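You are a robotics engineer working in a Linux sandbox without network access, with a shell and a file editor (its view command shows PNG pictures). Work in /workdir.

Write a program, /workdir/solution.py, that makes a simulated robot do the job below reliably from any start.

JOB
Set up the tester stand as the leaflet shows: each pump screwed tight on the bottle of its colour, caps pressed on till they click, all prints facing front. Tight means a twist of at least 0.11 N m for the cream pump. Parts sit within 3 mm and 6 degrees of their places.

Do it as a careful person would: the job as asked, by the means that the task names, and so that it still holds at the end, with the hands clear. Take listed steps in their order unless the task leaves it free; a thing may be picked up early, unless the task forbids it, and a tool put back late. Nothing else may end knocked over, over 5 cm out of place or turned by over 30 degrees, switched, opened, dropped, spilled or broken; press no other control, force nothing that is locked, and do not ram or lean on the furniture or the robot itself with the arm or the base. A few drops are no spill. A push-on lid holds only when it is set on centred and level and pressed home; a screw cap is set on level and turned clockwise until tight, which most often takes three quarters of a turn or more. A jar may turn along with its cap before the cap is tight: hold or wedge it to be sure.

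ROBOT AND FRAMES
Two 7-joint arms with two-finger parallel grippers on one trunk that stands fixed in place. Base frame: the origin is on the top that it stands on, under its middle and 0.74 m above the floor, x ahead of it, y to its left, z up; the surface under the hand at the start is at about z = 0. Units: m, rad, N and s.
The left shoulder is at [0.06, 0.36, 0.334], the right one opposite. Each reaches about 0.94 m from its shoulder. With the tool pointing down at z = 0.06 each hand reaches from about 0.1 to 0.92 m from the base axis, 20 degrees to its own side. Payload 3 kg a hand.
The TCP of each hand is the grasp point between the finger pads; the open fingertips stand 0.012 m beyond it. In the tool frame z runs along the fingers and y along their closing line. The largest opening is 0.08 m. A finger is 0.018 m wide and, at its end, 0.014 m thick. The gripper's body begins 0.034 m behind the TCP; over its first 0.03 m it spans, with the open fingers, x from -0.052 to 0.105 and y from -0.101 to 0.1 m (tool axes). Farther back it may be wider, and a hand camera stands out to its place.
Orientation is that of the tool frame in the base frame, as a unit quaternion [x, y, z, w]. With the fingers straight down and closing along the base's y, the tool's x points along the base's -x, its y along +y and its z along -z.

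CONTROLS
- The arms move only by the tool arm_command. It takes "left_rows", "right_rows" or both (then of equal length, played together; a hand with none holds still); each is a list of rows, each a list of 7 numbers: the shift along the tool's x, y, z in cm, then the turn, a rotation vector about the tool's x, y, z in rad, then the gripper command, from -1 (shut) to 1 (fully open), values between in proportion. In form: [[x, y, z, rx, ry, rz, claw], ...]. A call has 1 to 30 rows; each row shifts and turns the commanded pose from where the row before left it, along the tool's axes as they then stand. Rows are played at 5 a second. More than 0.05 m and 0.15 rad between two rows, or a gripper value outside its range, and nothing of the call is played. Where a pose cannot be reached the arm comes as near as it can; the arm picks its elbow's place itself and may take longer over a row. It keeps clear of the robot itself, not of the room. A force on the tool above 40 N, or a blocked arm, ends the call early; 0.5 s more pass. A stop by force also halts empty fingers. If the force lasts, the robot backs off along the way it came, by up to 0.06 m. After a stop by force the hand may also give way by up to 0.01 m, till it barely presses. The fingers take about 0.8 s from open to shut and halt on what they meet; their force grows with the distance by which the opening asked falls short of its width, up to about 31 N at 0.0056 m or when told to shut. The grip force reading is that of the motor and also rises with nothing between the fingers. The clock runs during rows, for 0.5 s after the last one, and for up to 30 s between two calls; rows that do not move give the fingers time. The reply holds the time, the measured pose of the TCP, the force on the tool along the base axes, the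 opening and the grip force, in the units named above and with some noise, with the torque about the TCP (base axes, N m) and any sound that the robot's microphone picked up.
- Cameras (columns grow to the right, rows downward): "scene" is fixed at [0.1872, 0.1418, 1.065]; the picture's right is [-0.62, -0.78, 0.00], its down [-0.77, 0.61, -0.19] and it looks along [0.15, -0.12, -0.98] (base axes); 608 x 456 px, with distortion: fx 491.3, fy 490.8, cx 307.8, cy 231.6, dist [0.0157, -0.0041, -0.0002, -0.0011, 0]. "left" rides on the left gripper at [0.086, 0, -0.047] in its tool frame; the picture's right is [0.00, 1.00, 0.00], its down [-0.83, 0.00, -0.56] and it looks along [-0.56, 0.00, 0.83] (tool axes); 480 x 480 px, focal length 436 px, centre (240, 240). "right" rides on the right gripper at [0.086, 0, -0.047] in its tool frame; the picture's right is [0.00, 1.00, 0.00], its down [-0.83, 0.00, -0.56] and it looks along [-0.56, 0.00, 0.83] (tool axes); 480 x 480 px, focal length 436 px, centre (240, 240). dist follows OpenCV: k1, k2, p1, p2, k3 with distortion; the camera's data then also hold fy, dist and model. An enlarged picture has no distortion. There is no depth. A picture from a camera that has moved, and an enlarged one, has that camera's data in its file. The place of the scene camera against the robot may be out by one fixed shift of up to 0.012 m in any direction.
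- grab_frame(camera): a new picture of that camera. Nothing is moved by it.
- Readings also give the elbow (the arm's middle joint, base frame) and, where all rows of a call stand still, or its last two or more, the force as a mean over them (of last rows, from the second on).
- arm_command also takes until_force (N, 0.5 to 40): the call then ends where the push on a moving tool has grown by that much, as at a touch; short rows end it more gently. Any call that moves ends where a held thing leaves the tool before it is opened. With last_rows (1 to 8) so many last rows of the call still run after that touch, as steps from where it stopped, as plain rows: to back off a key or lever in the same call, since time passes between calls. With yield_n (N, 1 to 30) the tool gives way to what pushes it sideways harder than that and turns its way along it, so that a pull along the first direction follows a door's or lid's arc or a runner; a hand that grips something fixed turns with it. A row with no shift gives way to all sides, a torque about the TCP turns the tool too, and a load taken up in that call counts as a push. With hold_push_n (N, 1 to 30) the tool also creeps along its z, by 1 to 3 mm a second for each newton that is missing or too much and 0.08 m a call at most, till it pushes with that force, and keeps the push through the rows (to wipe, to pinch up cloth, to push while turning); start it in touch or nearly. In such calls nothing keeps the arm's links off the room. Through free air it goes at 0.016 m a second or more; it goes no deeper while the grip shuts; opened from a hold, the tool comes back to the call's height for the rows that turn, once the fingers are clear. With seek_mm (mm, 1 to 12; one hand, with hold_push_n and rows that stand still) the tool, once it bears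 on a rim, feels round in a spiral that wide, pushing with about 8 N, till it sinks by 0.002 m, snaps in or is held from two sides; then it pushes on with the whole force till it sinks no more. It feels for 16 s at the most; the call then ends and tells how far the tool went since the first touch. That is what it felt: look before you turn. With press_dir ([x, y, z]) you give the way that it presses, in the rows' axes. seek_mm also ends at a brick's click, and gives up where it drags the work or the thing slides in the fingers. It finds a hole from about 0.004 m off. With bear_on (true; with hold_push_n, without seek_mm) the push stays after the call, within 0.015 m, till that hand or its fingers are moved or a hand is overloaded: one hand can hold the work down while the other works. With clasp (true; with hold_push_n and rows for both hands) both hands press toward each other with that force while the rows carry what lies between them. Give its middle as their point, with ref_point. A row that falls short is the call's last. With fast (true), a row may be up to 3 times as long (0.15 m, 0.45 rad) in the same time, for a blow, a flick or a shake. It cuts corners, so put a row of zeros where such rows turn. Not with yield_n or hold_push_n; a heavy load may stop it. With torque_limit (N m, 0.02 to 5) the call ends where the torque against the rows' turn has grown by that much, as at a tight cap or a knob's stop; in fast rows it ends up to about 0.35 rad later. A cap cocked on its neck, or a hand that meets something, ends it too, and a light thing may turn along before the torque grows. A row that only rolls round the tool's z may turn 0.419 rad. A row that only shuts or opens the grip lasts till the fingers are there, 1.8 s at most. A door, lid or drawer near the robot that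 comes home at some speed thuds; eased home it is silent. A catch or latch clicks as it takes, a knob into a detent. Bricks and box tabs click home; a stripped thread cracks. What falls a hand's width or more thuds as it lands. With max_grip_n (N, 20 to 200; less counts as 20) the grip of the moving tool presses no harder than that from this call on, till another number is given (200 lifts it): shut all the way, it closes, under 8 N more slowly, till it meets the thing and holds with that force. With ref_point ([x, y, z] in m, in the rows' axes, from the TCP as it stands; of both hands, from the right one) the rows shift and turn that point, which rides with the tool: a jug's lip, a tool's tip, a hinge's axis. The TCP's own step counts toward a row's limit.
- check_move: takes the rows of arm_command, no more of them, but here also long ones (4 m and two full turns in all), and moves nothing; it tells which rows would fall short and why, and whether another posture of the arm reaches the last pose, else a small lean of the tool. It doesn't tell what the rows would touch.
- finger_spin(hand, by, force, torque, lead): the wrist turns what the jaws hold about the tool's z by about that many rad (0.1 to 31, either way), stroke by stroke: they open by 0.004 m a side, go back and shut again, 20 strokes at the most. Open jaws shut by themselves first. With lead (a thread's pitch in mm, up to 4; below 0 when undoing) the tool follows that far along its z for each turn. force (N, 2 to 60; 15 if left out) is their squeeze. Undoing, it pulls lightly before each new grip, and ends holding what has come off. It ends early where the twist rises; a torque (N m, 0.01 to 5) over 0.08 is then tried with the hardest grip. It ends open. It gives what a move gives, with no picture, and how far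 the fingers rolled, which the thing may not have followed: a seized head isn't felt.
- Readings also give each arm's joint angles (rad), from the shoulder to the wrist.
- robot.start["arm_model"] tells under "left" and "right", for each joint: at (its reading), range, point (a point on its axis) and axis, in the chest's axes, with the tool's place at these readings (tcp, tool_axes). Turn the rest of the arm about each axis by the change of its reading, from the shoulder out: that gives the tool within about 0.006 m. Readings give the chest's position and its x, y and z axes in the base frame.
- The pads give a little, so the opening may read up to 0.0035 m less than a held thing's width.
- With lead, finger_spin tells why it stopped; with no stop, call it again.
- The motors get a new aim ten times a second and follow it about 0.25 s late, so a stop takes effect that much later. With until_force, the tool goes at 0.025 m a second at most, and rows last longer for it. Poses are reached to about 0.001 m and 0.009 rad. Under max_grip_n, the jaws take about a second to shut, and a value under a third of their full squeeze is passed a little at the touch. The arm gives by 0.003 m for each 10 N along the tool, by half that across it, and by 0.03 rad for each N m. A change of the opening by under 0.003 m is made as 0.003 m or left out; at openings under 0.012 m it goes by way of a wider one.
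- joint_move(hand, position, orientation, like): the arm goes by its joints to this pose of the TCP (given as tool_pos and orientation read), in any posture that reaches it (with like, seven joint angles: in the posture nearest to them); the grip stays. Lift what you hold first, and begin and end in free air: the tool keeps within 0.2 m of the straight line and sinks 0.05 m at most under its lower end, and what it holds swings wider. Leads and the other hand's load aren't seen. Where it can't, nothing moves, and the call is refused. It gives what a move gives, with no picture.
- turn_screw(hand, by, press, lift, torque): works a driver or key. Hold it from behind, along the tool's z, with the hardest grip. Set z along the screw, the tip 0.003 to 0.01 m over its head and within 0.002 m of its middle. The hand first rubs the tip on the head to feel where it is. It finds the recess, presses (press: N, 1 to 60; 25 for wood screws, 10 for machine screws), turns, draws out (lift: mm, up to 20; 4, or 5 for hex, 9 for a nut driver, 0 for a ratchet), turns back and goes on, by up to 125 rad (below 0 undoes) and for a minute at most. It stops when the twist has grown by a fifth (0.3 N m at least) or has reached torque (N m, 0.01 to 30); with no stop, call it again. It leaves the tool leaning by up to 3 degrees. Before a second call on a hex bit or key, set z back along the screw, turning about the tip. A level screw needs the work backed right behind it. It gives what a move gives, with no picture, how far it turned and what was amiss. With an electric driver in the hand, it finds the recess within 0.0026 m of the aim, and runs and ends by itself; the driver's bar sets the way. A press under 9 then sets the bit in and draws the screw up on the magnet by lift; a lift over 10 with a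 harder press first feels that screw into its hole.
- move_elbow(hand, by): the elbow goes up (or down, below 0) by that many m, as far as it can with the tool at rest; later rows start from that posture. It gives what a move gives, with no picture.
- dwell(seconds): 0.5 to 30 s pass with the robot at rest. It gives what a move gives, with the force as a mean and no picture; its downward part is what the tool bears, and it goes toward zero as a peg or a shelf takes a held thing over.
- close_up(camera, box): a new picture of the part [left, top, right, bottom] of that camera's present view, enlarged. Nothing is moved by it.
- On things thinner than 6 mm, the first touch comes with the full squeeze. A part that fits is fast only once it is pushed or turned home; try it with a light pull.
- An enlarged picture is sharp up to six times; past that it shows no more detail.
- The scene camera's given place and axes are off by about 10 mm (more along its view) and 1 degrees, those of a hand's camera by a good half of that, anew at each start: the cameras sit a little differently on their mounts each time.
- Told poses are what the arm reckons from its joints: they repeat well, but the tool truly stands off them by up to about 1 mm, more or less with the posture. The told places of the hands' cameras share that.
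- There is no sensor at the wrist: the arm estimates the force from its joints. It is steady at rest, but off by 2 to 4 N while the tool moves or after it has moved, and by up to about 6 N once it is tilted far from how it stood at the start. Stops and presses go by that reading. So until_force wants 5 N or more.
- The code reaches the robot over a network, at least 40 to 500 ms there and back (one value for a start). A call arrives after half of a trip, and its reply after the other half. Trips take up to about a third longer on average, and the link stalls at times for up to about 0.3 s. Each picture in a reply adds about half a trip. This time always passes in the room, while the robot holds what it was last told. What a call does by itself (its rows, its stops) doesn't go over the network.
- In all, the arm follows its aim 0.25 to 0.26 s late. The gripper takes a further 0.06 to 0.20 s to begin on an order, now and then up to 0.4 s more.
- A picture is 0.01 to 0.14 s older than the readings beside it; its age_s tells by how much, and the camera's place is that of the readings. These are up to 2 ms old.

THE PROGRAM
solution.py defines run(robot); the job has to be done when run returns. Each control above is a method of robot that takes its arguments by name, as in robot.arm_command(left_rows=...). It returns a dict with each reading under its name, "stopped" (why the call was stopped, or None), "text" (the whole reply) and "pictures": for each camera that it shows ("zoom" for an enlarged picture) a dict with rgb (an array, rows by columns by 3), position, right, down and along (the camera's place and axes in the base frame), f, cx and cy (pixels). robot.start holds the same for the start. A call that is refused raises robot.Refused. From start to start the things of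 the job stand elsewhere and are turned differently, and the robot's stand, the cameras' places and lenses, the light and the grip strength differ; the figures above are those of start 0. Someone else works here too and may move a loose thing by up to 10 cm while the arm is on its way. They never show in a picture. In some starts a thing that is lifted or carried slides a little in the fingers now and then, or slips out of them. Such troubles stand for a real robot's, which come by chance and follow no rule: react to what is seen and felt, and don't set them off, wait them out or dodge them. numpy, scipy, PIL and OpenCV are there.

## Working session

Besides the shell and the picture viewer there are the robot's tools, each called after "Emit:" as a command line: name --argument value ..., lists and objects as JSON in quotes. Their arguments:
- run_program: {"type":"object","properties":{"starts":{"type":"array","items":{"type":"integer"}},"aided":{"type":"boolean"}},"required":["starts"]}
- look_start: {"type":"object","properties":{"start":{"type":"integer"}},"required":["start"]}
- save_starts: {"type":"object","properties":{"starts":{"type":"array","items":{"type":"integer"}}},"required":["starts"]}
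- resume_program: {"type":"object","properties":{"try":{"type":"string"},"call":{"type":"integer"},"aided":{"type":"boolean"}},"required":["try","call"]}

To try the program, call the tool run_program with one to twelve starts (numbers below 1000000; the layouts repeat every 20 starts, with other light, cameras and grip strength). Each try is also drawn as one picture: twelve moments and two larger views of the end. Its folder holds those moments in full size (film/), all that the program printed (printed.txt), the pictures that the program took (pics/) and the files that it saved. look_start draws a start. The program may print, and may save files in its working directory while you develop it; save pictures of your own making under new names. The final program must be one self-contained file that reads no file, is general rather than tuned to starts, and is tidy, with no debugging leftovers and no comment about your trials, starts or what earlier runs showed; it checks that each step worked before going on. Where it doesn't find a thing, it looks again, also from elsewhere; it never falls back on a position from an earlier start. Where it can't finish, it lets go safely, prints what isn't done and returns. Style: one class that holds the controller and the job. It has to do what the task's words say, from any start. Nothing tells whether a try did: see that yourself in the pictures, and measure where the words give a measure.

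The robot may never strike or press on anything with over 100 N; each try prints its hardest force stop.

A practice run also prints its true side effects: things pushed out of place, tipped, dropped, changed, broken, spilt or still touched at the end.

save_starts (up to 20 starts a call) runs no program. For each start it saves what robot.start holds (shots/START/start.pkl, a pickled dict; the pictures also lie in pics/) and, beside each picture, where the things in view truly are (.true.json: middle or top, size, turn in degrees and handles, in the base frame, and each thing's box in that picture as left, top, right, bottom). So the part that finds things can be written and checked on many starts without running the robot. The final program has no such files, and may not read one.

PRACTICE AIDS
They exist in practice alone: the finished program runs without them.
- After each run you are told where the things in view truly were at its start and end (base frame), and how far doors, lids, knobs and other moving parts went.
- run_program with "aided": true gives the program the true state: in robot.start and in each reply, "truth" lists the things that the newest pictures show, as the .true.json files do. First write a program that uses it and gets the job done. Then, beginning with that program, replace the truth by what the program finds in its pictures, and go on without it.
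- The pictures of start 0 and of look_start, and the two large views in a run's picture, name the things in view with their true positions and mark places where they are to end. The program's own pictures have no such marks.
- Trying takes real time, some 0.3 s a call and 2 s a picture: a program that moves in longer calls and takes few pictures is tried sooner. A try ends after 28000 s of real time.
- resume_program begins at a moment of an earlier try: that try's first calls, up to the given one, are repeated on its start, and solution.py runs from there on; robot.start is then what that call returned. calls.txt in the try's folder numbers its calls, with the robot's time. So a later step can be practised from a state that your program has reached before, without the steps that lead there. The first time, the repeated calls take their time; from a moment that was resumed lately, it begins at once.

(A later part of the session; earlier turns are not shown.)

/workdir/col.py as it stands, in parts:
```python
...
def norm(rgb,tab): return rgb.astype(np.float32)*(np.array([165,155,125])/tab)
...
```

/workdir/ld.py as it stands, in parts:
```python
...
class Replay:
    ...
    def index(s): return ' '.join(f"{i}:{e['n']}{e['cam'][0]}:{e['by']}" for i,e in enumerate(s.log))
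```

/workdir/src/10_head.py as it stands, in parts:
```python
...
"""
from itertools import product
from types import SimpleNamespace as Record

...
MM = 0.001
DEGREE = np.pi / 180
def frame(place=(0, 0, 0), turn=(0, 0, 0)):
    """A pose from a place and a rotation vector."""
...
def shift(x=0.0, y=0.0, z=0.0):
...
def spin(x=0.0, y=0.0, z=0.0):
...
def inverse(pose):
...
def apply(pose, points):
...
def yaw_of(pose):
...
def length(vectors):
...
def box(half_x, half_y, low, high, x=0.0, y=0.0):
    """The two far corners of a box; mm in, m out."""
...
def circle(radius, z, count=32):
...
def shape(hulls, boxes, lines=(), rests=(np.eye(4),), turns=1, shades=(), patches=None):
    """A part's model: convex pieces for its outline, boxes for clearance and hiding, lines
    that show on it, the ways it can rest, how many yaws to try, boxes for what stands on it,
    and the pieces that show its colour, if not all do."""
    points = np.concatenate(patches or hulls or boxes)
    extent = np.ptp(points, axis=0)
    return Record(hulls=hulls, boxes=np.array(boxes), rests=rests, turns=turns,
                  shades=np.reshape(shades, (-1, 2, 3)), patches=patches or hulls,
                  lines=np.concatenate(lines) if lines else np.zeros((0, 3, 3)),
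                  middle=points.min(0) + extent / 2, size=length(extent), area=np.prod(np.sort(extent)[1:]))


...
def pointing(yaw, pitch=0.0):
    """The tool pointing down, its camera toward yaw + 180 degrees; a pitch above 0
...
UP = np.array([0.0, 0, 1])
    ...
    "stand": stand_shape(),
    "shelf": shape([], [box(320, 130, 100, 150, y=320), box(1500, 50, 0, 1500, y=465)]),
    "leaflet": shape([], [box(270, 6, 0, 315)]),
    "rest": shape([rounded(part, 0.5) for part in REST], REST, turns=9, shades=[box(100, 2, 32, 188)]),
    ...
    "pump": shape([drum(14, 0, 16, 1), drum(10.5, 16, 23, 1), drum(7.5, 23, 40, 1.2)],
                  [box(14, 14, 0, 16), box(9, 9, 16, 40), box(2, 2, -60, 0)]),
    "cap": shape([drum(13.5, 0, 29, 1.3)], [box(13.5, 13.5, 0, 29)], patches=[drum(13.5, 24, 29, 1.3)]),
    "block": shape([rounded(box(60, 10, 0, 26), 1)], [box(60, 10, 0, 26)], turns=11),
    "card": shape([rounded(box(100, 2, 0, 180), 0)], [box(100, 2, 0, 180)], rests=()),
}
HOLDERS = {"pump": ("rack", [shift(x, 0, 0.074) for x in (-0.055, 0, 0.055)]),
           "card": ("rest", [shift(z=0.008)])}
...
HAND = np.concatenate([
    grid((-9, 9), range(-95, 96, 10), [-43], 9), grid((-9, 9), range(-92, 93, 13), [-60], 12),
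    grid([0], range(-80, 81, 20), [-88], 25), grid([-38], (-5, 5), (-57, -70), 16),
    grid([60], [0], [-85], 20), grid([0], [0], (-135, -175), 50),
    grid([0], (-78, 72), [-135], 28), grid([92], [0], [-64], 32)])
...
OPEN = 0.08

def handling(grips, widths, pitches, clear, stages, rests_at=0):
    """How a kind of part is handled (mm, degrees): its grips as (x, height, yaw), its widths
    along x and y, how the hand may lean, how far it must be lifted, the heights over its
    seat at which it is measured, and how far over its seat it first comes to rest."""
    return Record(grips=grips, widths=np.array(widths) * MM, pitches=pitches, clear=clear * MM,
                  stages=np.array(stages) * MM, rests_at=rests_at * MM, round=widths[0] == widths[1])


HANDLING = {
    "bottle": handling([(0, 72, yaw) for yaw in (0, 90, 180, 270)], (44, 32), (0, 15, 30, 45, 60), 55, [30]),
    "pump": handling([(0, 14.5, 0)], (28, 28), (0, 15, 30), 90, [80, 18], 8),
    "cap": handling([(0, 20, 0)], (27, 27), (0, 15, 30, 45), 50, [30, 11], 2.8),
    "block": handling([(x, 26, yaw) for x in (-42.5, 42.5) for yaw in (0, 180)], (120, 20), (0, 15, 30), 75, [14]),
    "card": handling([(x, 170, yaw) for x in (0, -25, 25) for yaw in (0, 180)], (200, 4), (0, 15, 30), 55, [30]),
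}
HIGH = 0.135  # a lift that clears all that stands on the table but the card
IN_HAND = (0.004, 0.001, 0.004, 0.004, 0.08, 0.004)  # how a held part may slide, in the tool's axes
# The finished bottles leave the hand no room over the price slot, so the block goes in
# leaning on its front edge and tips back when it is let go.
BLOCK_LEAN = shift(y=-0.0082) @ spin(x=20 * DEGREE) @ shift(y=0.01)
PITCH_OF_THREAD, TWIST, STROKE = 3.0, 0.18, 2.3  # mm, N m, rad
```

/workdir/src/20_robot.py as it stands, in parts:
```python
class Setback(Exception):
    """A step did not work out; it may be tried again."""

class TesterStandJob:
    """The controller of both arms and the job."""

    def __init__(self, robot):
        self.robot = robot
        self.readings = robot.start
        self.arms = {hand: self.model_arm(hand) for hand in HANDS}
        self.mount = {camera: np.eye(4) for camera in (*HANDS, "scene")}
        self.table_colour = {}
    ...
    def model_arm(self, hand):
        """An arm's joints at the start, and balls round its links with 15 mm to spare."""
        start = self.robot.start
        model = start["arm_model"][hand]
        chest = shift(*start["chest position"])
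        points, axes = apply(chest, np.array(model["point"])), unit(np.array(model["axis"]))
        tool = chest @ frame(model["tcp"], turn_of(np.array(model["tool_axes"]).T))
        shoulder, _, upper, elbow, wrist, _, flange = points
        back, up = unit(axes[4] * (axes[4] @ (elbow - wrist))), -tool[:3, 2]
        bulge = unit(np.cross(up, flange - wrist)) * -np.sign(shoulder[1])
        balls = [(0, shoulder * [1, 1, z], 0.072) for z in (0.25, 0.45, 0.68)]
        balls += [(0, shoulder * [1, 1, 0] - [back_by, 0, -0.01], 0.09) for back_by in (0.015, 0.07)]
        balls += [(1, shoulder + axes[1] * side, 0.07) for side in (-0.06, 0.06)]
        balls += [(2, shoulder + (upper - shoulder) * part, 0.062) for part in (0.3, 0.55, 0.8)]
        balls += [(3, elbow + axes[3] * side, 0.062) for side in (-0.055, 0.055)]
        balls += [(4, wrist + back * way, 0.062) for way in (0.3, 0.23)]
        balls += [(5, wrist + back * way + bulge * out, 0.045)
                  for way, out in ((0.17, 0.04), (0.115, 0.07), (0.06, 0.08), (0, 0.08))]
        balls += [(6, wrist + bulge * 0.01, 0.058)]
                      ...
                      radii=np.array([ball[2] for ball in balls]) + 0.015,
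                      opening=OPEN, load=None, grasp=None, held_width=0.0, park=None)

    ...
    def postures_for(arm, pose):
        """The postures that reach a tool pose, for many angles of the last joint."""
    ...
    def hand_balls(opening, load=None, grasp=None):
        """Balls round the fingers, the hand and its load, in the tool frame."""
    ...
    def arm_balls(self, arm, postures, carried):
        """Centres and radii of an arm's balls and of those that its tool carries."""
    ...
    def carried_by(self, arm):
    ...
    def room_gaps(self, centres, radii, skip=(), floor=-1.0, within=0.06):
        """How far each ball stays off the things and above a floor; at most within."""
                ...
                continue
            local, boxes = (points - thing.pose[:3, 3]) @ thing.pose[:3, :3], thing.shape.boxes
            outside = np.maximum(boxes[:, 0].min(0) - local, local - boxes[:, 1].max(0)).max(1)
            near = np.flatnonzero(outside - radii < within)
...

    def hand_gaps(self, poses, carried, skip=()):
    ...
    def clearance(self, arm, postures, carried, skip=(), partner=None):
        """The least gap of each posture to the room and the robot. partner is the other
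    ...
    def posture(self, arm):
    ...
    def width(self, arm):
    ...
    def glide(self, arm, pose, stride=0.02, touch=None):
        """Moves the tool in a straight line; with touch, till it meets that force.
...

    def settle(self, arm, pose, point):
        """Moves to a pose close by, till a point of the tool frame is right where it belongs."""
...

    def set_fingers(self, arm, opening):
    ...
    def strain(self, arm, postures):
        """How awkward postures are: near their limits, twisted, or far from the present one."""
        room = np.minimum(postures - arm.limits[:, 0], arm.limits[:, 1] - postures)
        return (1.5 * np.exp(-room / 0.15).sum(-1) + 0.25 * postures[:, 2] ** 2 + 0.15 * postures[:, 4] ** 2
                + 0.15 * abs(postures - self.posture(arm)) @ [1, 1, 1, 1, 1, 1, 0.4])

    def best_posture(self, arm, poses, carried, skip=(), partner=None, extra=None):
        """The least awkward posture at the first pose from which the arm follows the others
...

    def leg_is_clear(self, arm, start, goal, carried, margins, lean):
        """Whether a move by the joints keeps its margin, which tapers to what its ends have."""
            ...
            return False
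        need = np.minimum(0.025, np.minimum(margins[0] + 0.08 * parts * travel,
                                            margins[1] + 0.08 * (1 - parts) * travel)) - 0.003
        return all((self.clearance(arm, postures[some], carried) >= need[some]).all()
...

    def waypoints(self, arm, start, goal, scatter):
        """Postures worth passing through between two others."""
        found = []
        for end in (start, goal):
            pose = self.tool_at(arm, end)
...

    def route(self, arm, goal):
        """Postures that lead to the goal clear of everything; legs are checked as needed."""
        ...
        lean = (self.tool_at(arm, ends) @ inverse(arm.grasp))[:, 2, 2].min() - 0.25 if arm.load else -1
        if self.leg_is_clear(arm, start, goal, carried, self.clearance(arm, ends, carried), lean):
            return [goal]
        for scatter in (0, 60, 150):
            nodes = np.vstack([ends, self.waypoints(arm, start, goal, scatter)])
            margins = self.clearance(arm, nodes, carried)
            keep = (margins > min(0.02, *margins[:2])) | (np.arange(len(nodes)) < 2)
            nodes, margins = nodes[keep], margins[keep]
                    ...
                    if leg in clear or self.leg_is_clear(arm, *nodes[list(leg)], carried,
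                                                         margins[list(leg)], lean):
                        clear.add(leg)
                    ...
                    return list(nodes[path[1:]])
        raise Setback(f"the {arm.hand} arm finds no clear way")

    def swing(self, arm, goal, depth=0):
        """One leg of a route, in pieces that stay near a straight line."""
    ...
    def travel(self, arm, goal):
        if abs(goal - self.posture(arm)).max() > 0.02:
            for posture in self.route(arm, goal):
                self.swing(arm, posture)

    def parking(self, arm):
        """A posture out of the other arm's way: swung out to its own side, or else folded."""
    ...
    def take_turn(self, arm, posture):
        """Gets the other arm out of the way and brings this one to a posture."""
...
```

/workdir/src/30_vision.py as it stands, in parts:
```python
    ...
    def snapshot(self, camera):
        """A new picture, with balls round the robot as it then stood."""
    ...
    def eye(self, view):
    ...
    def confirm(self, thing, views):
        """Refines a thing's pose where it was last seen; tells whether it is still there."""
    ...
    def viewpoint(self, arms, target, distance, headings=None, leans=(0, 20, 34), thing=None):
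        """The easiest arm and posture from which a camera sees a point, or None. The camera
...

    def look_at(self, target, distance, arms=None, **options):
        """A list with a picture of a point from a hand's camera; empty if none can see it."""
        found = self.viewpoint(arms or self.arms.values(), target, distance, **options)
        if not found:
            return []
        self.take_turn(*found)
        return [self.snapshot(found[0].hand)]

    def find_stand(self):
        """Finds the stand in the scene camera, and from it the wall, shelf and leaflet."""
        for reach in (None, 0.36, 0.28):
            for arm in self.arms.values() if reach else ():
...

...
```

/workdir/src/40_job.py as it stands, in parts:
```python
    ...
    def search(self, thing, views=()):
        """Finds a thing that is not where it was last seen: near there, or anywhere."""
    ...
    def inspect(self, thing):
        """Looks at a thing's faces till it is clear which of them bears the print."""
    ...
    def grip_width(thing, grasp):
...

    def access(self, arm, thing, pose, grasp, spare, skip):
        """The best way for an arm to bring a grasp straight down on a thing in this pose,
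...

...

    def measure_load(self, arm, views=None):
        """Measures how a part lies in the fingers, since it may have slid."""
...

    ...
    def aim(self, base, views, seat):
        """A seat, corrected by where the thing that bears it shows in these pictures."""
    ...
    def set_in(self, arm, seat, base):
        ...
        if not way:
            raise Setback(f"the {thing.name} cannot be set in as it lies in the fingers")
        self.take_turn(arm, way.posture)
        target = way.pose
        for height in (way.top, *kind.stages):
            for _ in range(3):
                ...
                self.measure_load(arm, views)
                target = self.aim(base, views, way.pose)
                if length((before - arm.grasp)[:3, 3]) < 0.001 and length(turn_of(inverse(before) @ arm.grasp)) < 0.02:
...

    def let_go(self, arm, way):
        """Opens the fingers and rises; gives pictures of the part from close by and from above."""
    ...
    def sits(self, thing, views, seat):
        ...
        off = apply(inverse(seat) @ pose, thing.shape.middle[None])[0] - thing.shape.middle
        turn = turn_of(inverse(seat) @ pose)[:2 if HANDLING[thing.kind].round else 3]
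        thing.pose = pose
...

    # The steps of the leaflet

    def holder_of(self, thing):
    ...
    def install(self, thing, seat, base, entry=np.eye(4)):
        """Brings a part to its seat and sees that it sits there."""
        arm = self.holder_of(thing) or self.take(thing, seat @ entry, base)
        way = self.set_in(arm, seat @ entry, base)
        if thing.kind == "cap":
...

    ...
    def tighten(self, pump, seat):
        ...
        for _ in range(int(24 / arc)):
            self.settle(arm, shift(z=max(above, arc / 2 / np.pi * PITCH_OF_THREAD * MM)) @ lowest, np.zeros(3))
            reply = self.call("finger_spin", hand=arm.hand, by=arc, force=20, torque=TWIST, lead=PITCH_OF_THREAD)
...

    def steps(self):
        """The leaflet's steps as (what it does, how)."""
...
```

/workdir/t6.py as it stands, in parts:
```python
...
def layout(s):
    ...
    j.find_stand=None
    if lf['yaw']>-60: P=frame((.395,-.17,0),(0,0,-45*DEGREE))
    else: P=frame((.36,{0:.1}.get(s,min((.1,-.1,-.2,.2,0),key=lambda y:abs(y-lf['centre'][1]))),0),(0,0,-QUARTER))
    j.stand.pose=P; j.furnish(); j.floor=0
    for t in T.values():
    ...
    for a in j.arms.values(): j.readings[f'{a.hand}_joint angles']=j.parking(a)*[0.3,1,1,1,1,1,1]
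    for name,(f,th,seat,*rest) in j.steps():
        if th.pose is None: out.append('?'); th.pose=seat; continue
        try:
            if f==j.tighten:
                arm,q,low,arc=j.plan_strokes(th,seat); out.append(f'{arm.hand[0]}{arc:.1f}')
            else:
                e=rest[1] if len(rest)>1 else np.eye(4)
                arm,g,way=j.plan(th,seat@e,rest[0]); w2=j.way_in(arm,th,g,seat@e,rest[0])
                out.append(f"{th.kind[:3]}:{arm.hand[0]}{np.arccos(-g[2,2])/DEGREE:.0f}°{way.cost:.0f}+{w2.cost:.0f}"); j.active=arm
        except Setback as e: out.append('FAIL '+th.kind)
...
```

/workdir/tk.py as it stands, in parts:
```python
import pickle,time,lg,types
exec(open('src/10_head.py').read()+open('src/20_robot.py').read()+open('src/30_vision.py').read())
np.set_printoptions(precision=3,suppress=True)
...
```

View /workdir/pics/a.png

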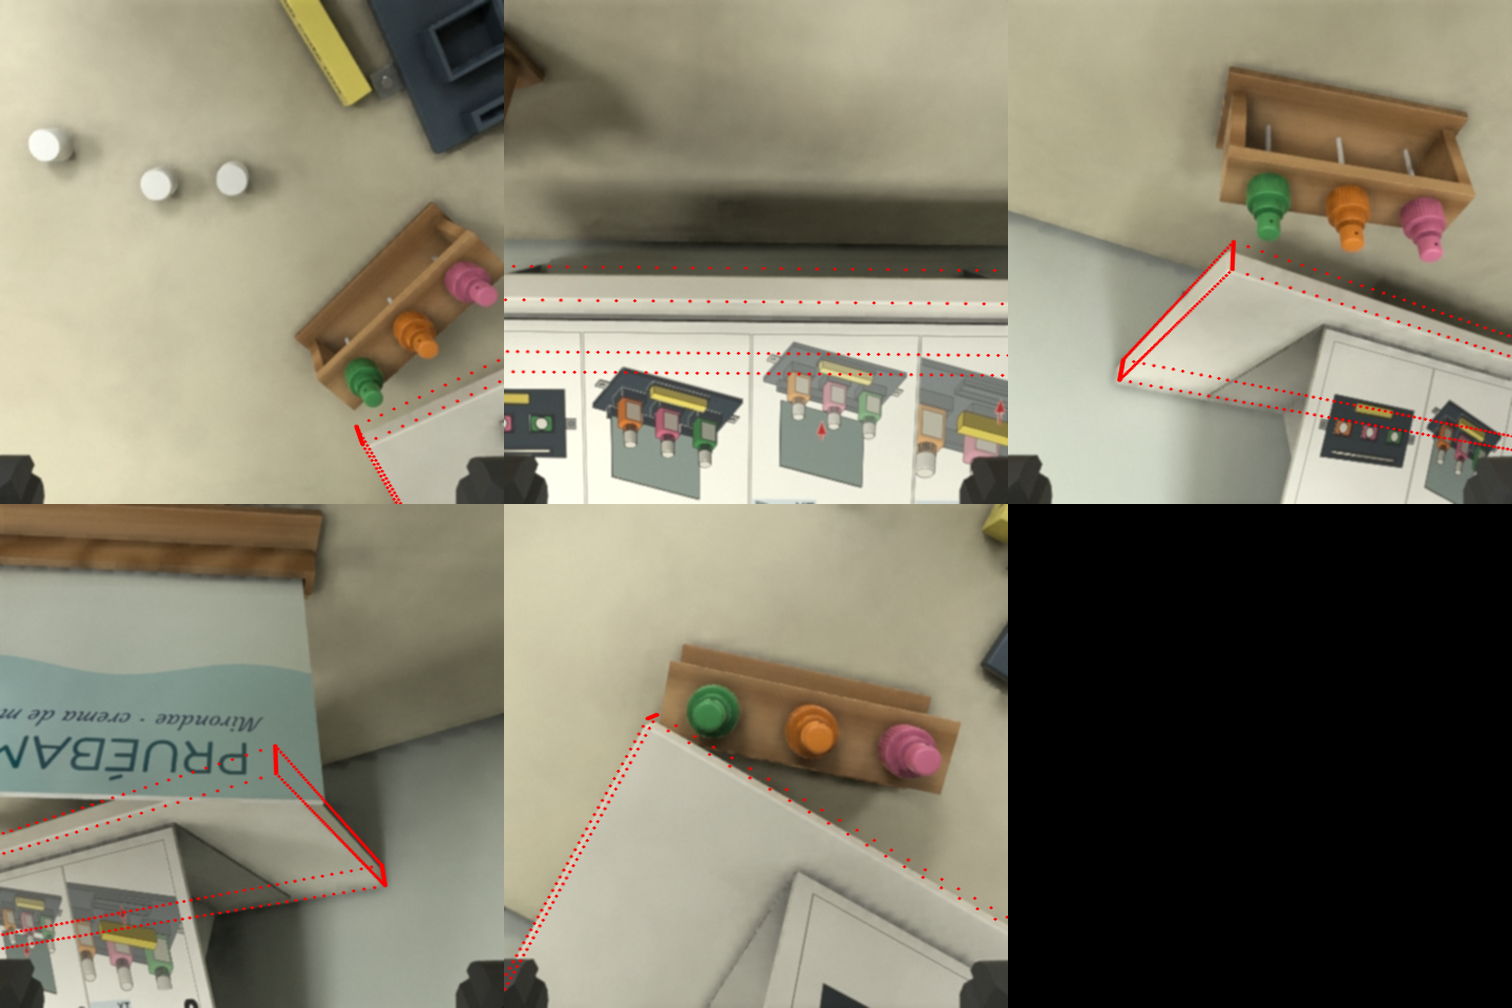

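```bash
cd /workdir && python - <<'E'
s=open('src/10_head.py').read()
s=s.replace('''shape([], [box(320, 130, 100, 150, y=320), box(1500, 50, 0, 1500, y=465)]),''','''shape([], [box(303, 115, 119, 142, y=318), box(1500, 50, 0, 1500, y=470)]),''')
s=s.replace('''shape([], [box(270, 6, 0, 315)]),''','''shape([], [box(258, 6, 0, 315)]),''')
old=s[s.index("def handling("):s.index("HIGH = ")]
new='''def handling(grips, widths, pitches, clear, stages, rests_at=0):
    """How a kind of part is handled (mm, degrees): its grips as (x, height, yaw), its widths
    along x and y, how the hand may lean, how far it must be lifted, the heights over its
    seat at which it is measured, and how far over its seat it first comes to rest."""
    return Record(grips=grips, widths=np.array(widths) * MM, pitches=pitches, clear=clear * MM,
                  stages=np.array(stages) * MM, rests_at=rests_at * MM, round=widths[0] == widths[1])


HANDLING = {
    "bottle": handling([(0, 72, yaw) for yaw in (0, 90, 180, 270)], (44, 32), (0, 15, 30, 45, 60), 55, [30]),
    "pump": handling([(0, 14.5, 0)], (28, 28), (0, 15, 30, 45), 90, [80, 18], 8),
    "cap": handling([(0, 20, 0)], (27, 27), (0, 15, 30, 45), 50, [30, 11], 2.8),
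    "block": handling([(x, 26, yaw) for x in (-42.5, 42.5, 0) for yaw in (0, 180)], (120, 20),
                      (0, 15, 30, 45), 75, [14]),
    "card": handling([(x, 170, yaw) for x in (0, -30, 30, -55, 55, -80, 80) for yaw in (0, 180)], (200, 4),
                     (0, 15), 55, [30]),
}
'''
s=s.replace(old,new)
open('src/10_head.py','w').write(s)

s=open('src/20_robot.py').read()
s=s.replace("held_width=0.0, park=None)","held_width=0.0, park=None,\n                      visited=[], shunned=[])")
s=s.replace('''        """How awkward postures are: near their limits, twisted, or far from the present one."""
        room = np.minimum(postures - arm.limits[:, 0], arm.limits[:, 1] - postures)
        return (1.5 * np.exp(-room / 0.15).sum(-1) + 0.25 * postures[:, 2] ** 2 + 0.15 * postures[:, 4] ** 2
                + 0.15 * abs(postures - self.posture(arm)) @ [1, 1, 1, 1, 1, 1, 0.4])''','''        """How awkward postures are: near their limits, twisted, far from the present one,
        or like one that led to trouble."""
        room = np.minimum(postures - arm.limits[:, 0], arm.limits[:, 1] - postures)
        return (1.5 * np.exp(-room / 0.15).sum(-1) + 0.25 * postures[:, 2] ** 2 + 0.15 * postures[:, 4] ** 2
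                + 0.15 * abs(postures - self.posture(arm)) @ [1, 1, 1, 1, 1, 1, 0.4]
                + sum(4 * np.exp(-length(postures - other) ** 2) for other in arm.shunned))''')
s=s.replace("def leg_is_clear(self, arm, start, goal, carried, margins, lean):","def leg_is_clear(self, arm, start, goal, carried, margins, margin, lean):")
s=s.replace('''        need = np.minimum(0.025, np.minimum(margins[0] + 0.08 * parts * travel,
                                            margins[1] + 0.08 * (1 - parts) * travel)) - 0.003''','''        need = np.minimum(margin, np.minimum(margins[0] + 3 * margin * parts * travel,
                                             margins[1] + 3 * margin * (1 - parts) * travel)) - 0.003''')
s=s.replace("        found = []\n        for end in (start, goal):","        found = arm.visited[-12:]\n        for end in (start, goal):")
s=s.replace("self.clearance(arm, ends, carried), lean):","self.clearance(arm, ends, carried), 0.025, lean):")
s=s.replace("        for scatter in (0, 60, 150):\n","        for scatter, margin in ((0, 0.025), (60, 0.025), (60, 0.014), (200, 0.008)):\n")
s=s.replace("keep = (margins > min(0.02, *margins[:2]))","keep = (margins > min(0.8 * margin, *margins[:2]))")
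s=s.replace("margins[list(leg)], lean):","margins[list(leg)], margin, lean):")
s=s.replace('''        raise Setback(f"the {arm.hand} arm finds no clear way")''','''        arm.shunned.append(goal)
        raise Setback(f"the {arm.hand} arm finds no clear way")''')
s=s.replace('''            for posture in self.route(arm, goal):
                self.swing(arm, posture)
''','''            for posture in self.route(arm, goal):
                arm.visited.append(self.posture(arm))
                self.swing(arm, posture)
''')
open('src/20_robot.py','w').write(s)

s=open('src/30_vision.py').read()
old=s[s.index("    def look_at(self"):s.index("    def find_stand")]
new='''    def look_at(self, target, distance, arms=None, **options):
        """A list with a picture of a point from a hand's camera; empty if none can see it."""
        for _ in range(2):
            found = self.viewpoint(arms or self.arms.values(), target, distance, **options)
            if found:
                with suppress(NoWay):
                    self.take_turn(*found)
                    return [self.snapshot(found[0].hand)]
        return []

'''
s=s.replace(old,new)
open('src/30_vision.py','w').write(s)
s=open('src/20_robot.py').read()
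s=s.replace('raise Setback(f"the {arm.hand} arm finds no clear way")','raise NoWay(f"the {arm.hand} arm finds no clear way")')
s=s.replace('''class TesterStandJob:''','''class NoWay(Setback):
    """No plan was found; nothing has moved."""


class TesterStandJob:''')
open('src/20_robot.py','w').write(s)
s=open('src/10_head.py').read()
s=s.replace("from itertools import product\n","from contextlib import contextmanager, suppress\nfrom itertools import islice, product\n")
open('src/10_head.py','w').write(s)

s=open('src/40_job.py').read()
old=s[s.index("    def access(self"):s.index("    def measure_load")]
new='''    def access(self, arm, thing, pose, grasp, spare, skip=(), skews=(0,), slanted=False):
        """The best way for an arm to bring a grasp down on a thing in this pose, with the
        fingers so much wider than it; None if there is none. It comes straight down, or
        slanted along the fingers. With skews, closing the fingers may turn the thing."""
        kind, other = HANDLING[thing.kind], self.other(arm)
        opening = self.grip_width(thing, grasp) + 2 * spare if len(skews) == 1 else OPEN
        hand, loaded = self.hand_balls(opening), self.hand_balls(opening, thing, grasp)
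        pivot, ways = shift(grasp[0, 3]), []
        bottom = pose[2, 3] + thing.shape.boxes[:, 0, 2].min()
        for top in (max(HIGH - bottom, kind.clear + 0.03), kind.clear):
            for yaw, slant in product(range(0, 360, 30) if kind.round else skews, {False, slanted}):
                turn = pivot @ spin(z=yaw * DEGREE) @ inverse(pivot)
                tool = pose @ turn @ grasp
                rise = tool[:3, 2] / min(tool[2, 2], -0.5) if slant else UP
                line = np.array([shift(*rise * z) @ tool for z in np.linspace(top, 0, 17)])
                gap = self.hand_gaps(line, hand, [thing, *skip]).min()
                if min(gap, self.hand_gaps(line[-1:], HAND).min()) < 0.001:
                    continue
                if slanted and self.room_gaps(apply(line, loaded[len(hand):, :3]), loaded[len(hand):, 3],
                                              [thing]).min() < -0.002:
                    continue
                found = self.best_posture(arm, line[::4], loaded, [thing],
                                          None if other.load else self.parking(other))
                if found:
                    cost = found[0] + 250 * max(0.012 - gap, 0) + (top == kind.clear) + slant
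                    ways.append(Record(cost=cost + abs(yaw) / 15 * (not kind.round), posture=found[1],
                                       turn=turn, rise=rise, top=top, opening=opening))
            if ways:
                return min(ways, key=lambda way: way.cost)
        return None

    def way_in(self, arm, thing, grasp, seat, base):
        spare = 0.003 if thing.kind == "block" else 0.005
        return self.access(arm, thing, seat, grasp, spare, [] if base is self.stand else [base])

    def plan(self, thing, onward, skews=(0,)):
        """The arm, the grasp and the way down to a thing. onward gives the way to its next
        place for an arm and a grasp."""
        kind, plans = HANDLING[thing.kind], []
        holders = [self.things[HOLDERS[thing.kind][0]]] if thing.kind in HOLDERS else []
        for lean in kind.pitches:
            for arm, (x, height, yaw), pitch in product(self.arms.values(), kind.grips, {lean, -lean}):
                corner = 9 * np.sin(lean * DEGREE) + 12 * (np.cos(lean * DEGREE) - 1)
                grasp = shift(x * MM, 0, (height + corner) * MM) @ pointing(yaw * DEGREE, pitch * DEGREE)
                take = (self.access(arm, thing, thing.pose, grasp, 0.011, holders, skews, not holders)
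                        or self.access(arm, thing, thing.pose, grasp, 0.005, holders, skews, not holders))
                give = take and onward(arm, grasp)
                if give:
                    cost = take.cost + give.cost + lean / 12 + abs(x) / 40 + 0.6 * (arm is not self.active)
                    plans.append((cost, arm, grasp, take))
            if plans and min(plan[0] for plan in plans) < 5 + lean / 8:
                break
        if not plans:
            raise NoWay(f"no arm can take the {thing.name} to its place")
        return min(plans, key=lambda plan: plan[0])[1:]

    def take(self, thing, onward, skews=(0,)):
        """Picks a thing up; gives the arm that holds it."""
        for _ in range(4):
            self.inspect(thing)
            arm, grasp, way = self.plan(thing, onward, skews)
            self.take_turn(arm, way.posture)
            self.set_fingers(arm, way.opening)
            top, views = self.tool(arm), []
            near = min(thing.shape.boxes[:, 1, 2].max() - grasp[2, 3] + 0.025, way.top)
            for height in (way.top, near):
                if views:
                    self.glide(arm, shift(*way.rise * height) @ thing.pose @ way.turn @ grasp)
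                views.append(self.snapshot(arm.hand))
                if not (self.confirm(thing, views[-1:]) and self.confirm(thing, views)):
                    self.glide(arm, top)
                    self.search(thing, views[-1:])
                    break
            else:
                self.settle(arm, shift(*way.rise * near) @ thing.pose @ way.turn @ grasp)
                self.grip(arm, thing, thing.pose @ way.turn, grasp)
                self.lift(arm, way)
                return arm
        raise Setback(f"the {thing.name} does not stay where it was seen")

    def grip(self, arm, thing, pose, grasp):
        """Goes down round a thing and closes the fingers on it."""
        if self.glide(arm, pose @ grasp, 0.005, touch=7):
            raise Setback(f"the fingers met something on their way to the {thing.name}")
        self.settle(arm, pose @ grasp)
        self.set_fingers(arm, 0.0)
        if not -0.0037 < self.width(arm) - self.grip_width(thing, grasp) < 0.002:
            raise Setback(f"the fingers did not close on the {thing.name}")
        off = inverse(self.tool(arm)) @ pose @ grasp
        arm.load, arm.grasp, thing.placed = thing, grasp @ shift(-off[0, 3], 0, -off[2, 3]), False
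        arm.held_width = self.width(arm)

    def lift(self, arm, way):
        """Lifts the held part, a little aside if something hangs close over it."""
        start = self.tool(arm)
        load = self.carried_by(arm)[len(self.hand_balls(OPEN)):]
        line = np.array([shift(*way.rise * z) @ start for z in np.linspace(0.03, way.top, 12)])
        asides = [np.eye(4)] + [shift(*point) for point in circle(5, 0, 12)]
        spared = [thing for thing in self.things.values() if thing.kind != "shelf"]
        gaps = [self.room_gaps(apply(aside @ line, load[:, :3]), load[:, 3], spared, within=0.002).min()
                for aside in asides]
        aside = asides[np.argmax(gaps)]
        self.glide(arm, aside @ line[0], 0.008)
        self.glide(arm, aside @ line[-1])
        self.measure_load(arm)

'''
s=s.replace(old,new)
s=s.replace('''        target = way.pose
''','''        target = seat @ way.turn
''').replace("target = self.aim(base, views, way.pose)","target = self.aim(base, views, seat @ way.turn)")
s=s.replace('''            raise Setback(f"the {thing.name} cannot be set in as it lies in the fingers")''','''            raise NoWay(f"the {thing.name} cannot be set in as it lies in the fingers")''')
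s=s.replace('''        arm = self.holder_of(thing) or self.take(thing, seat @ entry, base)
''','''        arm = self.holder_of(thing) or self.take(thing, self.onward(thing, seat @ entry, base))
''')
s=s.replace("self.settle(arm, shift(z=max(above, arc / 2 / np.pi * PITCH_OF_THREAD * MM)) @ lowest, np.zeros(3))","self.settle(arm, shift(z=max(above, arc / 2 / np.pi * PITCH_OF_THREAD * MM)) @ lowest)")
s=s.replace('''    # The steps of the leaflet
''','''    def onward(self, thing, seat, base):
        return lambda arm, grasp: self.way_in(arm, thing, grasp, seat, base)

    @contextmanager
    def imagining(self, poses):
        """Lets the planner see things, given by name, in other poses."""
        before = {name: self.things[name].pose for name in poses}
        try:
            for name, pose in poses.items():
                self.things[name].pose = pose
            yield
        finally:
            for name, pose in before.items():
                self.things[name].pose = pose

    def can_plan(self, thing, onward, poses):
        with self.imagining(poses), suppress(NoWay):
            return bool(self.plan(thing, onward))
        return False

    def free_spots(self, thing):
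        """Poses on the table before the stand with room round them, the roomiest first."""
        poses = np.array([self.stand.pose @ frame((x, y, 0), (0, 0, yaw * DEGREE)) for x, y, yaw in product(
            np.arange(-0.45, 0.46, 0.075), np.arange(-0.27, 0.1, 0.06), (0, 45, 90, 135))])
        corners = apply(poses, np.array(list(product(*thing.shape.boxes[0].T))))
        room = self.room_gaps(corners, 0.0, [thing], within=0.09).min(1)
        for base in (np.zeros(3), *(arm.base for arm in self.arms.values())):
            room = np.minimum(room, length(poses[:, :3, 3] - base) - 0.2)
        order = np.argsort(0.03 * length(poses[:, :3, 3] - self.stand.pose[:3, 3]) - room)
        return poses[order[room[order] > 0.03]][:40]

    def relocate(self, thing, onward, later):
        """Moves a thing that cannot go straight to its seat to a spot from which it can,
        once the things in later stand as given there."""
        spots = list(islice((spot for spot in self.free_spots(thing)
                             if self.can_plan(thing, onward, {**later, thing.name: spot})), 5))

        def way_down(arm, grasp):
            for spot in spots:
                way = self.access(arm, thing, spot, grasp, 0.008)
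                if way:
                    return Record(spot=spot, **vars(way))
            return None

        arm = self.holder_of(thing) or self.take(thing, way_down, (0, -30, 30, -50, 50))
        way = way_down(arm, arm.grasp)
        if not way:
            raise NoWay(f"there is no room to set the {thing.name} down")
        self.take_turn(arm, way.posture)
        self.measure_load(arm)
        self.glide(arm, shift(z=0.02) @ way.spot @ way.turn @ arm.grasp)
        self.glide(arm, shift(z=-0.002) @ way.spot @ way.turn @ arm.grasp, 0.003, touch=6)
        views = self.let_go(arm, way)
        thing.pose = way.spot
        if not self.confirm(thing, views):
            self.search(thing, views)

    # The steps of the leaflet
''')
open('src/40_job.py','w').write(s)
s=open('src/20_robot.py').read()
s=s.replace("def settle(self, arm, pose, point):","def settle(self, arm, pose, point=np.zeros(3)):")
open('src/20_robot.py','w').write(s)
s=open('t6.py').read()
s=s.replace("if lf['yaw']>-60: P=frame((.395,-.17,0),(0,0,-45*DEGREE))","if lf['yaw']>-60: P=frame((.395,-.17,0) if lf['centre'][0]>.59 else (.3246,-.0993,0),(0,0,-45*DEGREE))")
s=s.replace("    j.stand.pose=P;","    j.leaf=apply(inverse(P),np.array([lf['centre']]))[0]; j.stand.pose=P;")
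s=s.replace("arm,g,way=j.plan(th,seat@e,rest[0]);","arm,g,way=j.plan(th,j.onward(th,seat@e,rest[0]));")
s=s.replace("    for name,(f,th,seat,*rest) in j.steps():\n","""    B=j.things['block']; later={th.name:seat for _,(f,th,seat,*r) in j.steps() if th.kind in('bottle','pump','cap')}
    on=j.onward(B,j.stand.pose@shift(0,-.054,.012)@BLOCK_LEAN,j.stand); out.append(str((j.leaf[:2]/MM).round()))
    if B.pose is not None and not j.can_plan(B,on,later):
        spots=list(islice((p for p in j.free_spots(B) if j.can_plan(B,on,{**later,'block':p})),5))
        try:
            arm,g,way=j.plan(B,lambda a,g:next(filter(None,(j.access(a,B,p,g,.008) for p in spots)),None),(0,-30,30,-50,50))
            out.append(f"STAGE({len(spots)}) {arm.hand[0]} x{g[0,3]/MM:.0f} p{np.arccos(-g[2,2])/DEGREE:.0f} skew{yaw_of(way.turn)/DEGREE:.0f} slant{way.rise[2]!=np.linalg.norm(way.rise)} c{way.cost:.0f}"); B.pose=spots[0]
        except NoWay: out.append('NOSTAGE')
    for name,(f,th,seat,*rest) in j.steps():
""")
s=s.replace("{way.cost:.0f}+{w2.cost:.0f}\")","{way.cost:.0f}+{w2.cost:.0f}\"+(f'x{g[0,3]/MM:.0f}' if th.kind=='card' else ''))")
s=s.replace("out.append(f'{arm.hand[0]}{arc:.1f}')","out.append(f'{arm.hand[0]}{arc:.1f}' if arc<2.29 else '')")
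open('t6.py','w').write(s)
E
export OMP_NUM_THREADS=1; (python t6.py 0 1 2 3 4 5 6 7 8 9 > o1.txt 2>&1 &  python t6.py 10 11 12 13 14 15 16 17 18 19 > o2.txt 2>&1; wait); cat o1.txt o2.txt | sed 's/  */ /g; s/[a-z]*:[lr]0°[0-3]+[0-3] //g'
```

```text
0 35s [ 0. 324.] bot:r15°1+1 cap:l15°1+1 FAIL card
1 55s [ 0. 324.] STAGE(5) r x42 p15 skew0 slantFalse c3 ? FAIL pump r2.3 pum:r15°2+1 pum:r30°2+1 blo:r0°1+4 car:r0°0+0x0
2 16s [ 0. 324.] bot:l15°2+1 car:l0°0+0x0
3 28s [ 0. 324.] bot:l15°1+1 car:l0°0+1x-55
4 21s [ 1. 325.] bot:r15°3+1 blo:r0°1+4 car:r0°1+0x0
5 23s [ 13. 323.] cap:r0°4+1 cap:r0°4+1 cap:r0°4+1 FAIL card
6 15s [ 50. 324.] ? FAIL card
7 33s [-24. 320.] STAGE(5) r x0 p0 skew50 slantFalse c7 ? blo:r0°0+4 car:r0°1+0x-30
8 18s [ 1. 325.] car:l0°1+1x0
9 45s [ 0. 324.] STAGE(5) r x0 p45 skew30 slantTrue c6 bot:l30°3+1 bot:l0°4+1 blo:r0°1+4 car:r0°2+1x0
10 44s [ -2. 321.] STAGE(5) r x42 p0 skew-50 slantFalse c7 bot:l15°4+1 bot:l30°2+1 FAIL pump r2.3 pum:r15°2+1 car:l0°1+1x0
11 32s [ 0. 324.] STAGE(5) l x0 p0 skew30 slantFalse c3 bot:l15°2+1 bot:l15°2+1 ? ? car:l0°0+0x0
12 26s [ 0. 324.] cap:l15°2+1 cap:l15°2+1 car:l0°0+0x0
13 19s [ 18. 325.] car:r0°1+0x0
14 21s [ 0. 324.] ? FAIL pump pum:r15°1+1 FAIL card
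15 28s [ -3. 320.] cap:r0°4+1 cap:r15°3+1 cap:r15°3+1 FAIL card
16 38s [-38. 323.] FAIL pump pum:r15°1+1 cap:l15°3+1 car:r0°1+0x0
17 26s [-41. 327.] ? ? cap:l15°1+1 cap:r0°4+1 cap:r0°4+1 car:r0°3+0x30
18 19s [ 0. 324.] pum:r15°2+0 pum:r15°1+1 cap:r0°4+1 cap:r15°2+1 blo:l0°1+5 ?
19 31s [ 7. 318.] bot:r15°4+1 cap:l15°1+1 car:r0°1+1x0
```

```bash
cd /workdir && python - <<'E'
s=open('src/40_job.py').read()
s=s.replace("for top in (max(HIGH - bottom, kind.clear + 0.03), kind.clear):","for tier, top in enumerate((max(HIGH - bottom, kind.clear + 0.03), HIGH + 0.035 - bottom, kind.clear)):")
s=s.replace("+ (top == kind.clear) + slant","+ tier / 2 + slant")
open('src/40_job.py','w').write(s)
E
cat > t7.py <<'E'
from t6 import *
def who(j,C,Rr,skip):
    best=(1,None,None)
    for t in j.things.values():
        if t.pose is None or any(t is x for x in skip): continue
        g=j.room_gaps(C,Rr,[x for x in j.things.values() if x is not t])
        if g.min()<best[0]: a=np.unravel_index(g.argmin(),g.shape); best=(g.min(),t.name,int(a[0]),int(a[1]))
    return (float(round(best[0]/MM,1)),*best[1:])
if __name__=='__main__':
  for s,target in eval(sys.argv[1]):
    j=layout(s)
    for name,(f,th,seat,*rest) in j.steps():
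        if th.name==target: break
        th.pose=seat
    loc=inverse(j.stand.pose)@th.pose; print(s,target,'at',loc[:3,3],round(yaw_of(loc)/DEGREE),'base',th.pose[:2,3])
    k=HANDLING[th.kind]; hold=[j.things[HOLDERS[th.kind][0]]] if th.kind in HOLDERS else []
    try: arm,g,way=j.plan(th,j.onward(th,seat,rest[0])); print('   OK',arm.hand,g[0,3],np.arccos(-g[2,2])/DEGREE,way.cost,way.top); continue
    except NoWay: pass
    res=[]
    for (x,h,yaw),p,a in product(k.grips,(0,15,-15,30,-30,45,-45),range(0,360,30 if k.round else 360)):
        g=shift(x*MM,0,h*MM+.002)@pointing(yaw*DEGREE,p*DEGREE); hand=j.hand_balls(j.grip_width(th,g)+.01)
        line=np.array([shift(z=z)@th.pose@spin(z=a*DEGREE)@g for z in np.linspace(.16,0,9)])
        w=who(j,apply(line,hand[:,:3]),hand[:,3],[th,*hold]); res.append((w,x,yaw,p,a,(hand[w[3]]/MM).round().tolist(),line))
    for r in sorted(res,key=lambda r:-r[0][0])[:3]:
        o=[]
        for arm in j.arms.values():
            Q=j.postures_for(arm,r[-1][-1])
            if len(Q): gq=j.clearance(arm,Q,j.hand_balls(OPEN)[-5:-1],[th],j.parking(j.other(arm))); q=Q[gq.argmax()]; C,Rr=j.arm_balls(arm,q[None],j.hand_balls(OPEN)[-5:-1]); o.append((round(gq.max()/MM),who(j,C[:,10:],Rr[10:],[th])))
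        print('   ',r[:-1],o)
E
python t7.py "[(0,'card'),(5,'card'),(6,'card'),(14,'card'),(15,'card'),(1,'green pump'),(10,'green pump'),(14,'pink pump'),(16,'pink pump')]"
```

```text
0 card at [-0.253  0.187  0.008] -6 base [0.547 0.353]
   OK left -0.055 0.0 0.992309290485593 0.162
5 card at [-0.197  0.18   0.008] 11 base [0.54  0.097]
   OK right -0.08 0.0 1.1981229010495966 0.162
6 card at [-0.145  0.175  0.008] -11 base [0.535 0.245]
   OK right 0.08 15.000000000000018 2.8808694071467915 0.162
14 card at [-0.27   0.192  0.008] 6 base [0.552 0.27 ]
   OK left -0.055 0.0 1.1619086003466341 0.162
15 card at [-0.305  0.131  0.008] 37 base [0.491 0.105]
   OK left 0.0 0.0 1.0669292753420527 0.162
1 green pump at [0.279 0.192 0.074] 19 base [ 0.552 -0.479]
    ((-5.3, 'shelf', 6, 2), 0, 0, 30, 60, [-3.0, 25.0, 6.0, 6.0]) [(51, (51.3, 'shelf', 0, 11))]
    ((-5.3, 'shelf', 6, 4), 0, 0, -30, 240, [3.0, -25.0, 6.0, 6.0]) [(51, (51.3, 'shelf', 0, 11))]
    ((-6.0, 'shelf', 6, 0), 0, 0, 15, 90, [-3.0, -25.0, 6.0, 6.0]) [(40, (40.4, 'shelf', 0, 11))]
10 green pump at [0.286 0.193 0.074] 35 base [ 0.553 -0.186]
    ((-2.2, 'orange pump', 8, 11), 0, 0, 30, 60, [0.0, 33.0, -25.0, 13.0]) [(51, (51.3, 'shelf', 0, 11)), (51, (51.2, 'shelf', 0, 11))]
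    ((-2.6, 'shelf', 8, 91), 0, 0, 15, 60, [-38.0, -5.0, -57.0, 16.0]) [(41, (40.8, 'shelf', 0, 11)), (41, (40.8, 'shelf', 0, 11))]
    ((-5.6, 'shelf', 8, 20), 0, 0, 15, 90, [-9.0, -15.0, -43.0, 9.0]) [(38, (38.0, 'shelf', 0, 11)), (38, (37.9, 'shelf', 0, 11))]
14 pink pump at [0.221 0.188 0.074] -31 base [ 0.548 -0.221]
    ((-2.1, 'orange pump', 8, 10), 0, 0, 30, 120, [0.0, -33.0, -25.0, 13.0]) [(55, (55.3, 'shelf', 0, 11)), (55, (55.3, 'shelf', 0, 11))]
    ((-2.6, 'shelf', 8, 91), 0, 0, 15, 120, [-38.0, -5.0, -57.0, 16.0]) [(43, (43.4, 'shelf', 0, 11)), (43, (43.4, 'shelf', 0, 11))]
    ((-8.2, 'orange pump', 8, 37), 0, 0, 45, 120, [9.0, -45.0, -43.0, 9.0]) [(41, (41.3, 'orange bottle', 0, 7)), (53, (53.2, 'orange pump', 0, 11))]
16 pink pump at [0.185 0.178 0.074] -31 base [ 0.538 -0.285]
    ((-1.6, 'orange pump', 8, 10), 0, 0, 30, 120, [0.0, -33.0, -25.0, 13.0]) [(56, (56.2, 'orange pump', 0, 11)), (56, (56.2, 'orange pump', 0, 11))]
    ((-2.3, 'shelf', 8, 93), 0, 0, 15, 120, [-38.0, 5.0, -57.0, 16.0]) [(49, (49.1, 'shelf', 0, 11)), (49, (49.1, 'shelf', 0, 11))]
    ((-8.5, 'orange pump', 8, 37), 0, 0, 45, 120, [9.0, -45.0, -43.0, 9.0]) [(34, (34.5, 'orange bottle', 0, 7)), (53, (52.6, 'orange pump', 0, 11))]
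```

```bash
cd /workdir && python - <<'E'
s=open('src/40_job.py').read()
s=s.replace("range(0, 360, 30) if kind.round else skews","range(0, 360, 15) if thing.shape.round else skews").replace("(not kind.round)","(not thing.shape.round)").replace("HANDLING[thing.kind].round","thing.shape.round")
s=s.replace("self.access(arm, thing, thing.pose, grasp, 0.005, holders, skews, not holders))","self.access(arm, thing, thing.pose, grasp, 0.004, holders, skews, not holders))")
open('src/40_job.py','w').write(s)
s=open('src/10_head.py').read()
s=s.replace(", round=widths[0] == widths[1])",")")
s=s.replace("patches=patches or hulls,\n","patches=patches or hulls, round=turns == 1 and bool(hulls),\n")
s=s.replace("[box(14, 14, 0, 16), box(9, 9, 16, 40), box(2, 2, -60, 0)]","[box(14, 14, 0, 16), box(10.5, 10.5, 16, 23), box(7.5, 7.5, 23, 40), box(2, 2, -60, 0)]")
s=s.replace("[box(100, 2, 0, 180)], rests=()),","[box(100, 2, 0, 180)], rests=(), turns=2),")
s=s.replace("(28, 28), (0, 15, 30, 45), 90","(28, 28), (0, 15, 25, 35, 45), 90")
open('src/10_head.py','w').write(s)
s=open('src/20_robot.py').read()
s=s.replace('''            outside = np.maximum(boxes[:, 0].min(0)''','''            if thing.shape.round:
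                local = np.column_stack([length(local[:, :2]), 0 * radii, local[:, 2]])
            outside = np.maximum(boxes[:, 0].min(0)''')
open('src/20_robot.py','w').write(s)
E
sed -i 's/30 if k.round else/15 if th.shape.round else/' t7.py; time python t7.py "[(1,'green pump'),(10,'green pump'),(14,'pink pump'),(16,'pink pump')]"
```

```text
1 green pump at [0.279 0.192 0.074] 19 base [ 0.552 -0.479]
    ((-2.3, 'shelf', 6, 0), 0, 0, 30, 75, [-3.0, -25.0, 6.0, 6.0]) [(52, (52.1, 'shelf', 0, 11))]
    ((-2.6, 'shelf', 8, 91), 0, 0, 15, 75, [-38.0, -5.0, -57.0, 16.0]) [(41, (41.3, 'shelf', 0, 11))]
    ((-3.1, 'shelf', 6, 0), 0, 0, 45, 75, [-3.0, -25.0, 6.0, 6.0]) [(60, (60.0, 'stand', 0, 0))]
10 green pump at [0.286 0.193 0.074] 35 base [ 0.553 -0.186]
    ((-0.0, 'orange pump', 8, 11), 0, 0, 30, 60, [0.0, 33.0, -25.0, 13.0]) [(51, (51.3, 'shelf', 0, 11)), (51, (51.2, 'shelf', 0, 11))]
    ((-1.4, 'shelf', 6, 0), 0, 0, 30, 75, [-3.0, -25.0, 6.0, 6.0]) [(49, (48.6, 'shelf', 0, 11)), (49, (48.5, 'shelf', 0, 11))]
    ((-2.6, 'shelf', 8, 91), 0, 0, 15, 60, [-38.0, -5.0, -57.0, 16.0]) [(41, (40.8, 'shelf', 0, 11)), (41, (40.8, 'shelf', 0, 11))]
14 pink pump at [0.221 0.188 0.074] -31 base [ 0.548 -0.221]
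   OK left 0.0 25.000000000000018 3.6311107861032608 0.15600000000000003
16 pink pump at [0.185 0.178 0.074] -31 base [ 0.538 -0.285]
   OK left 0.0 25.000000000000018 3.163109557144315 0.12100000000000001
real	0m23.475s
user	0m23.624s
sys	0m0.052s
```

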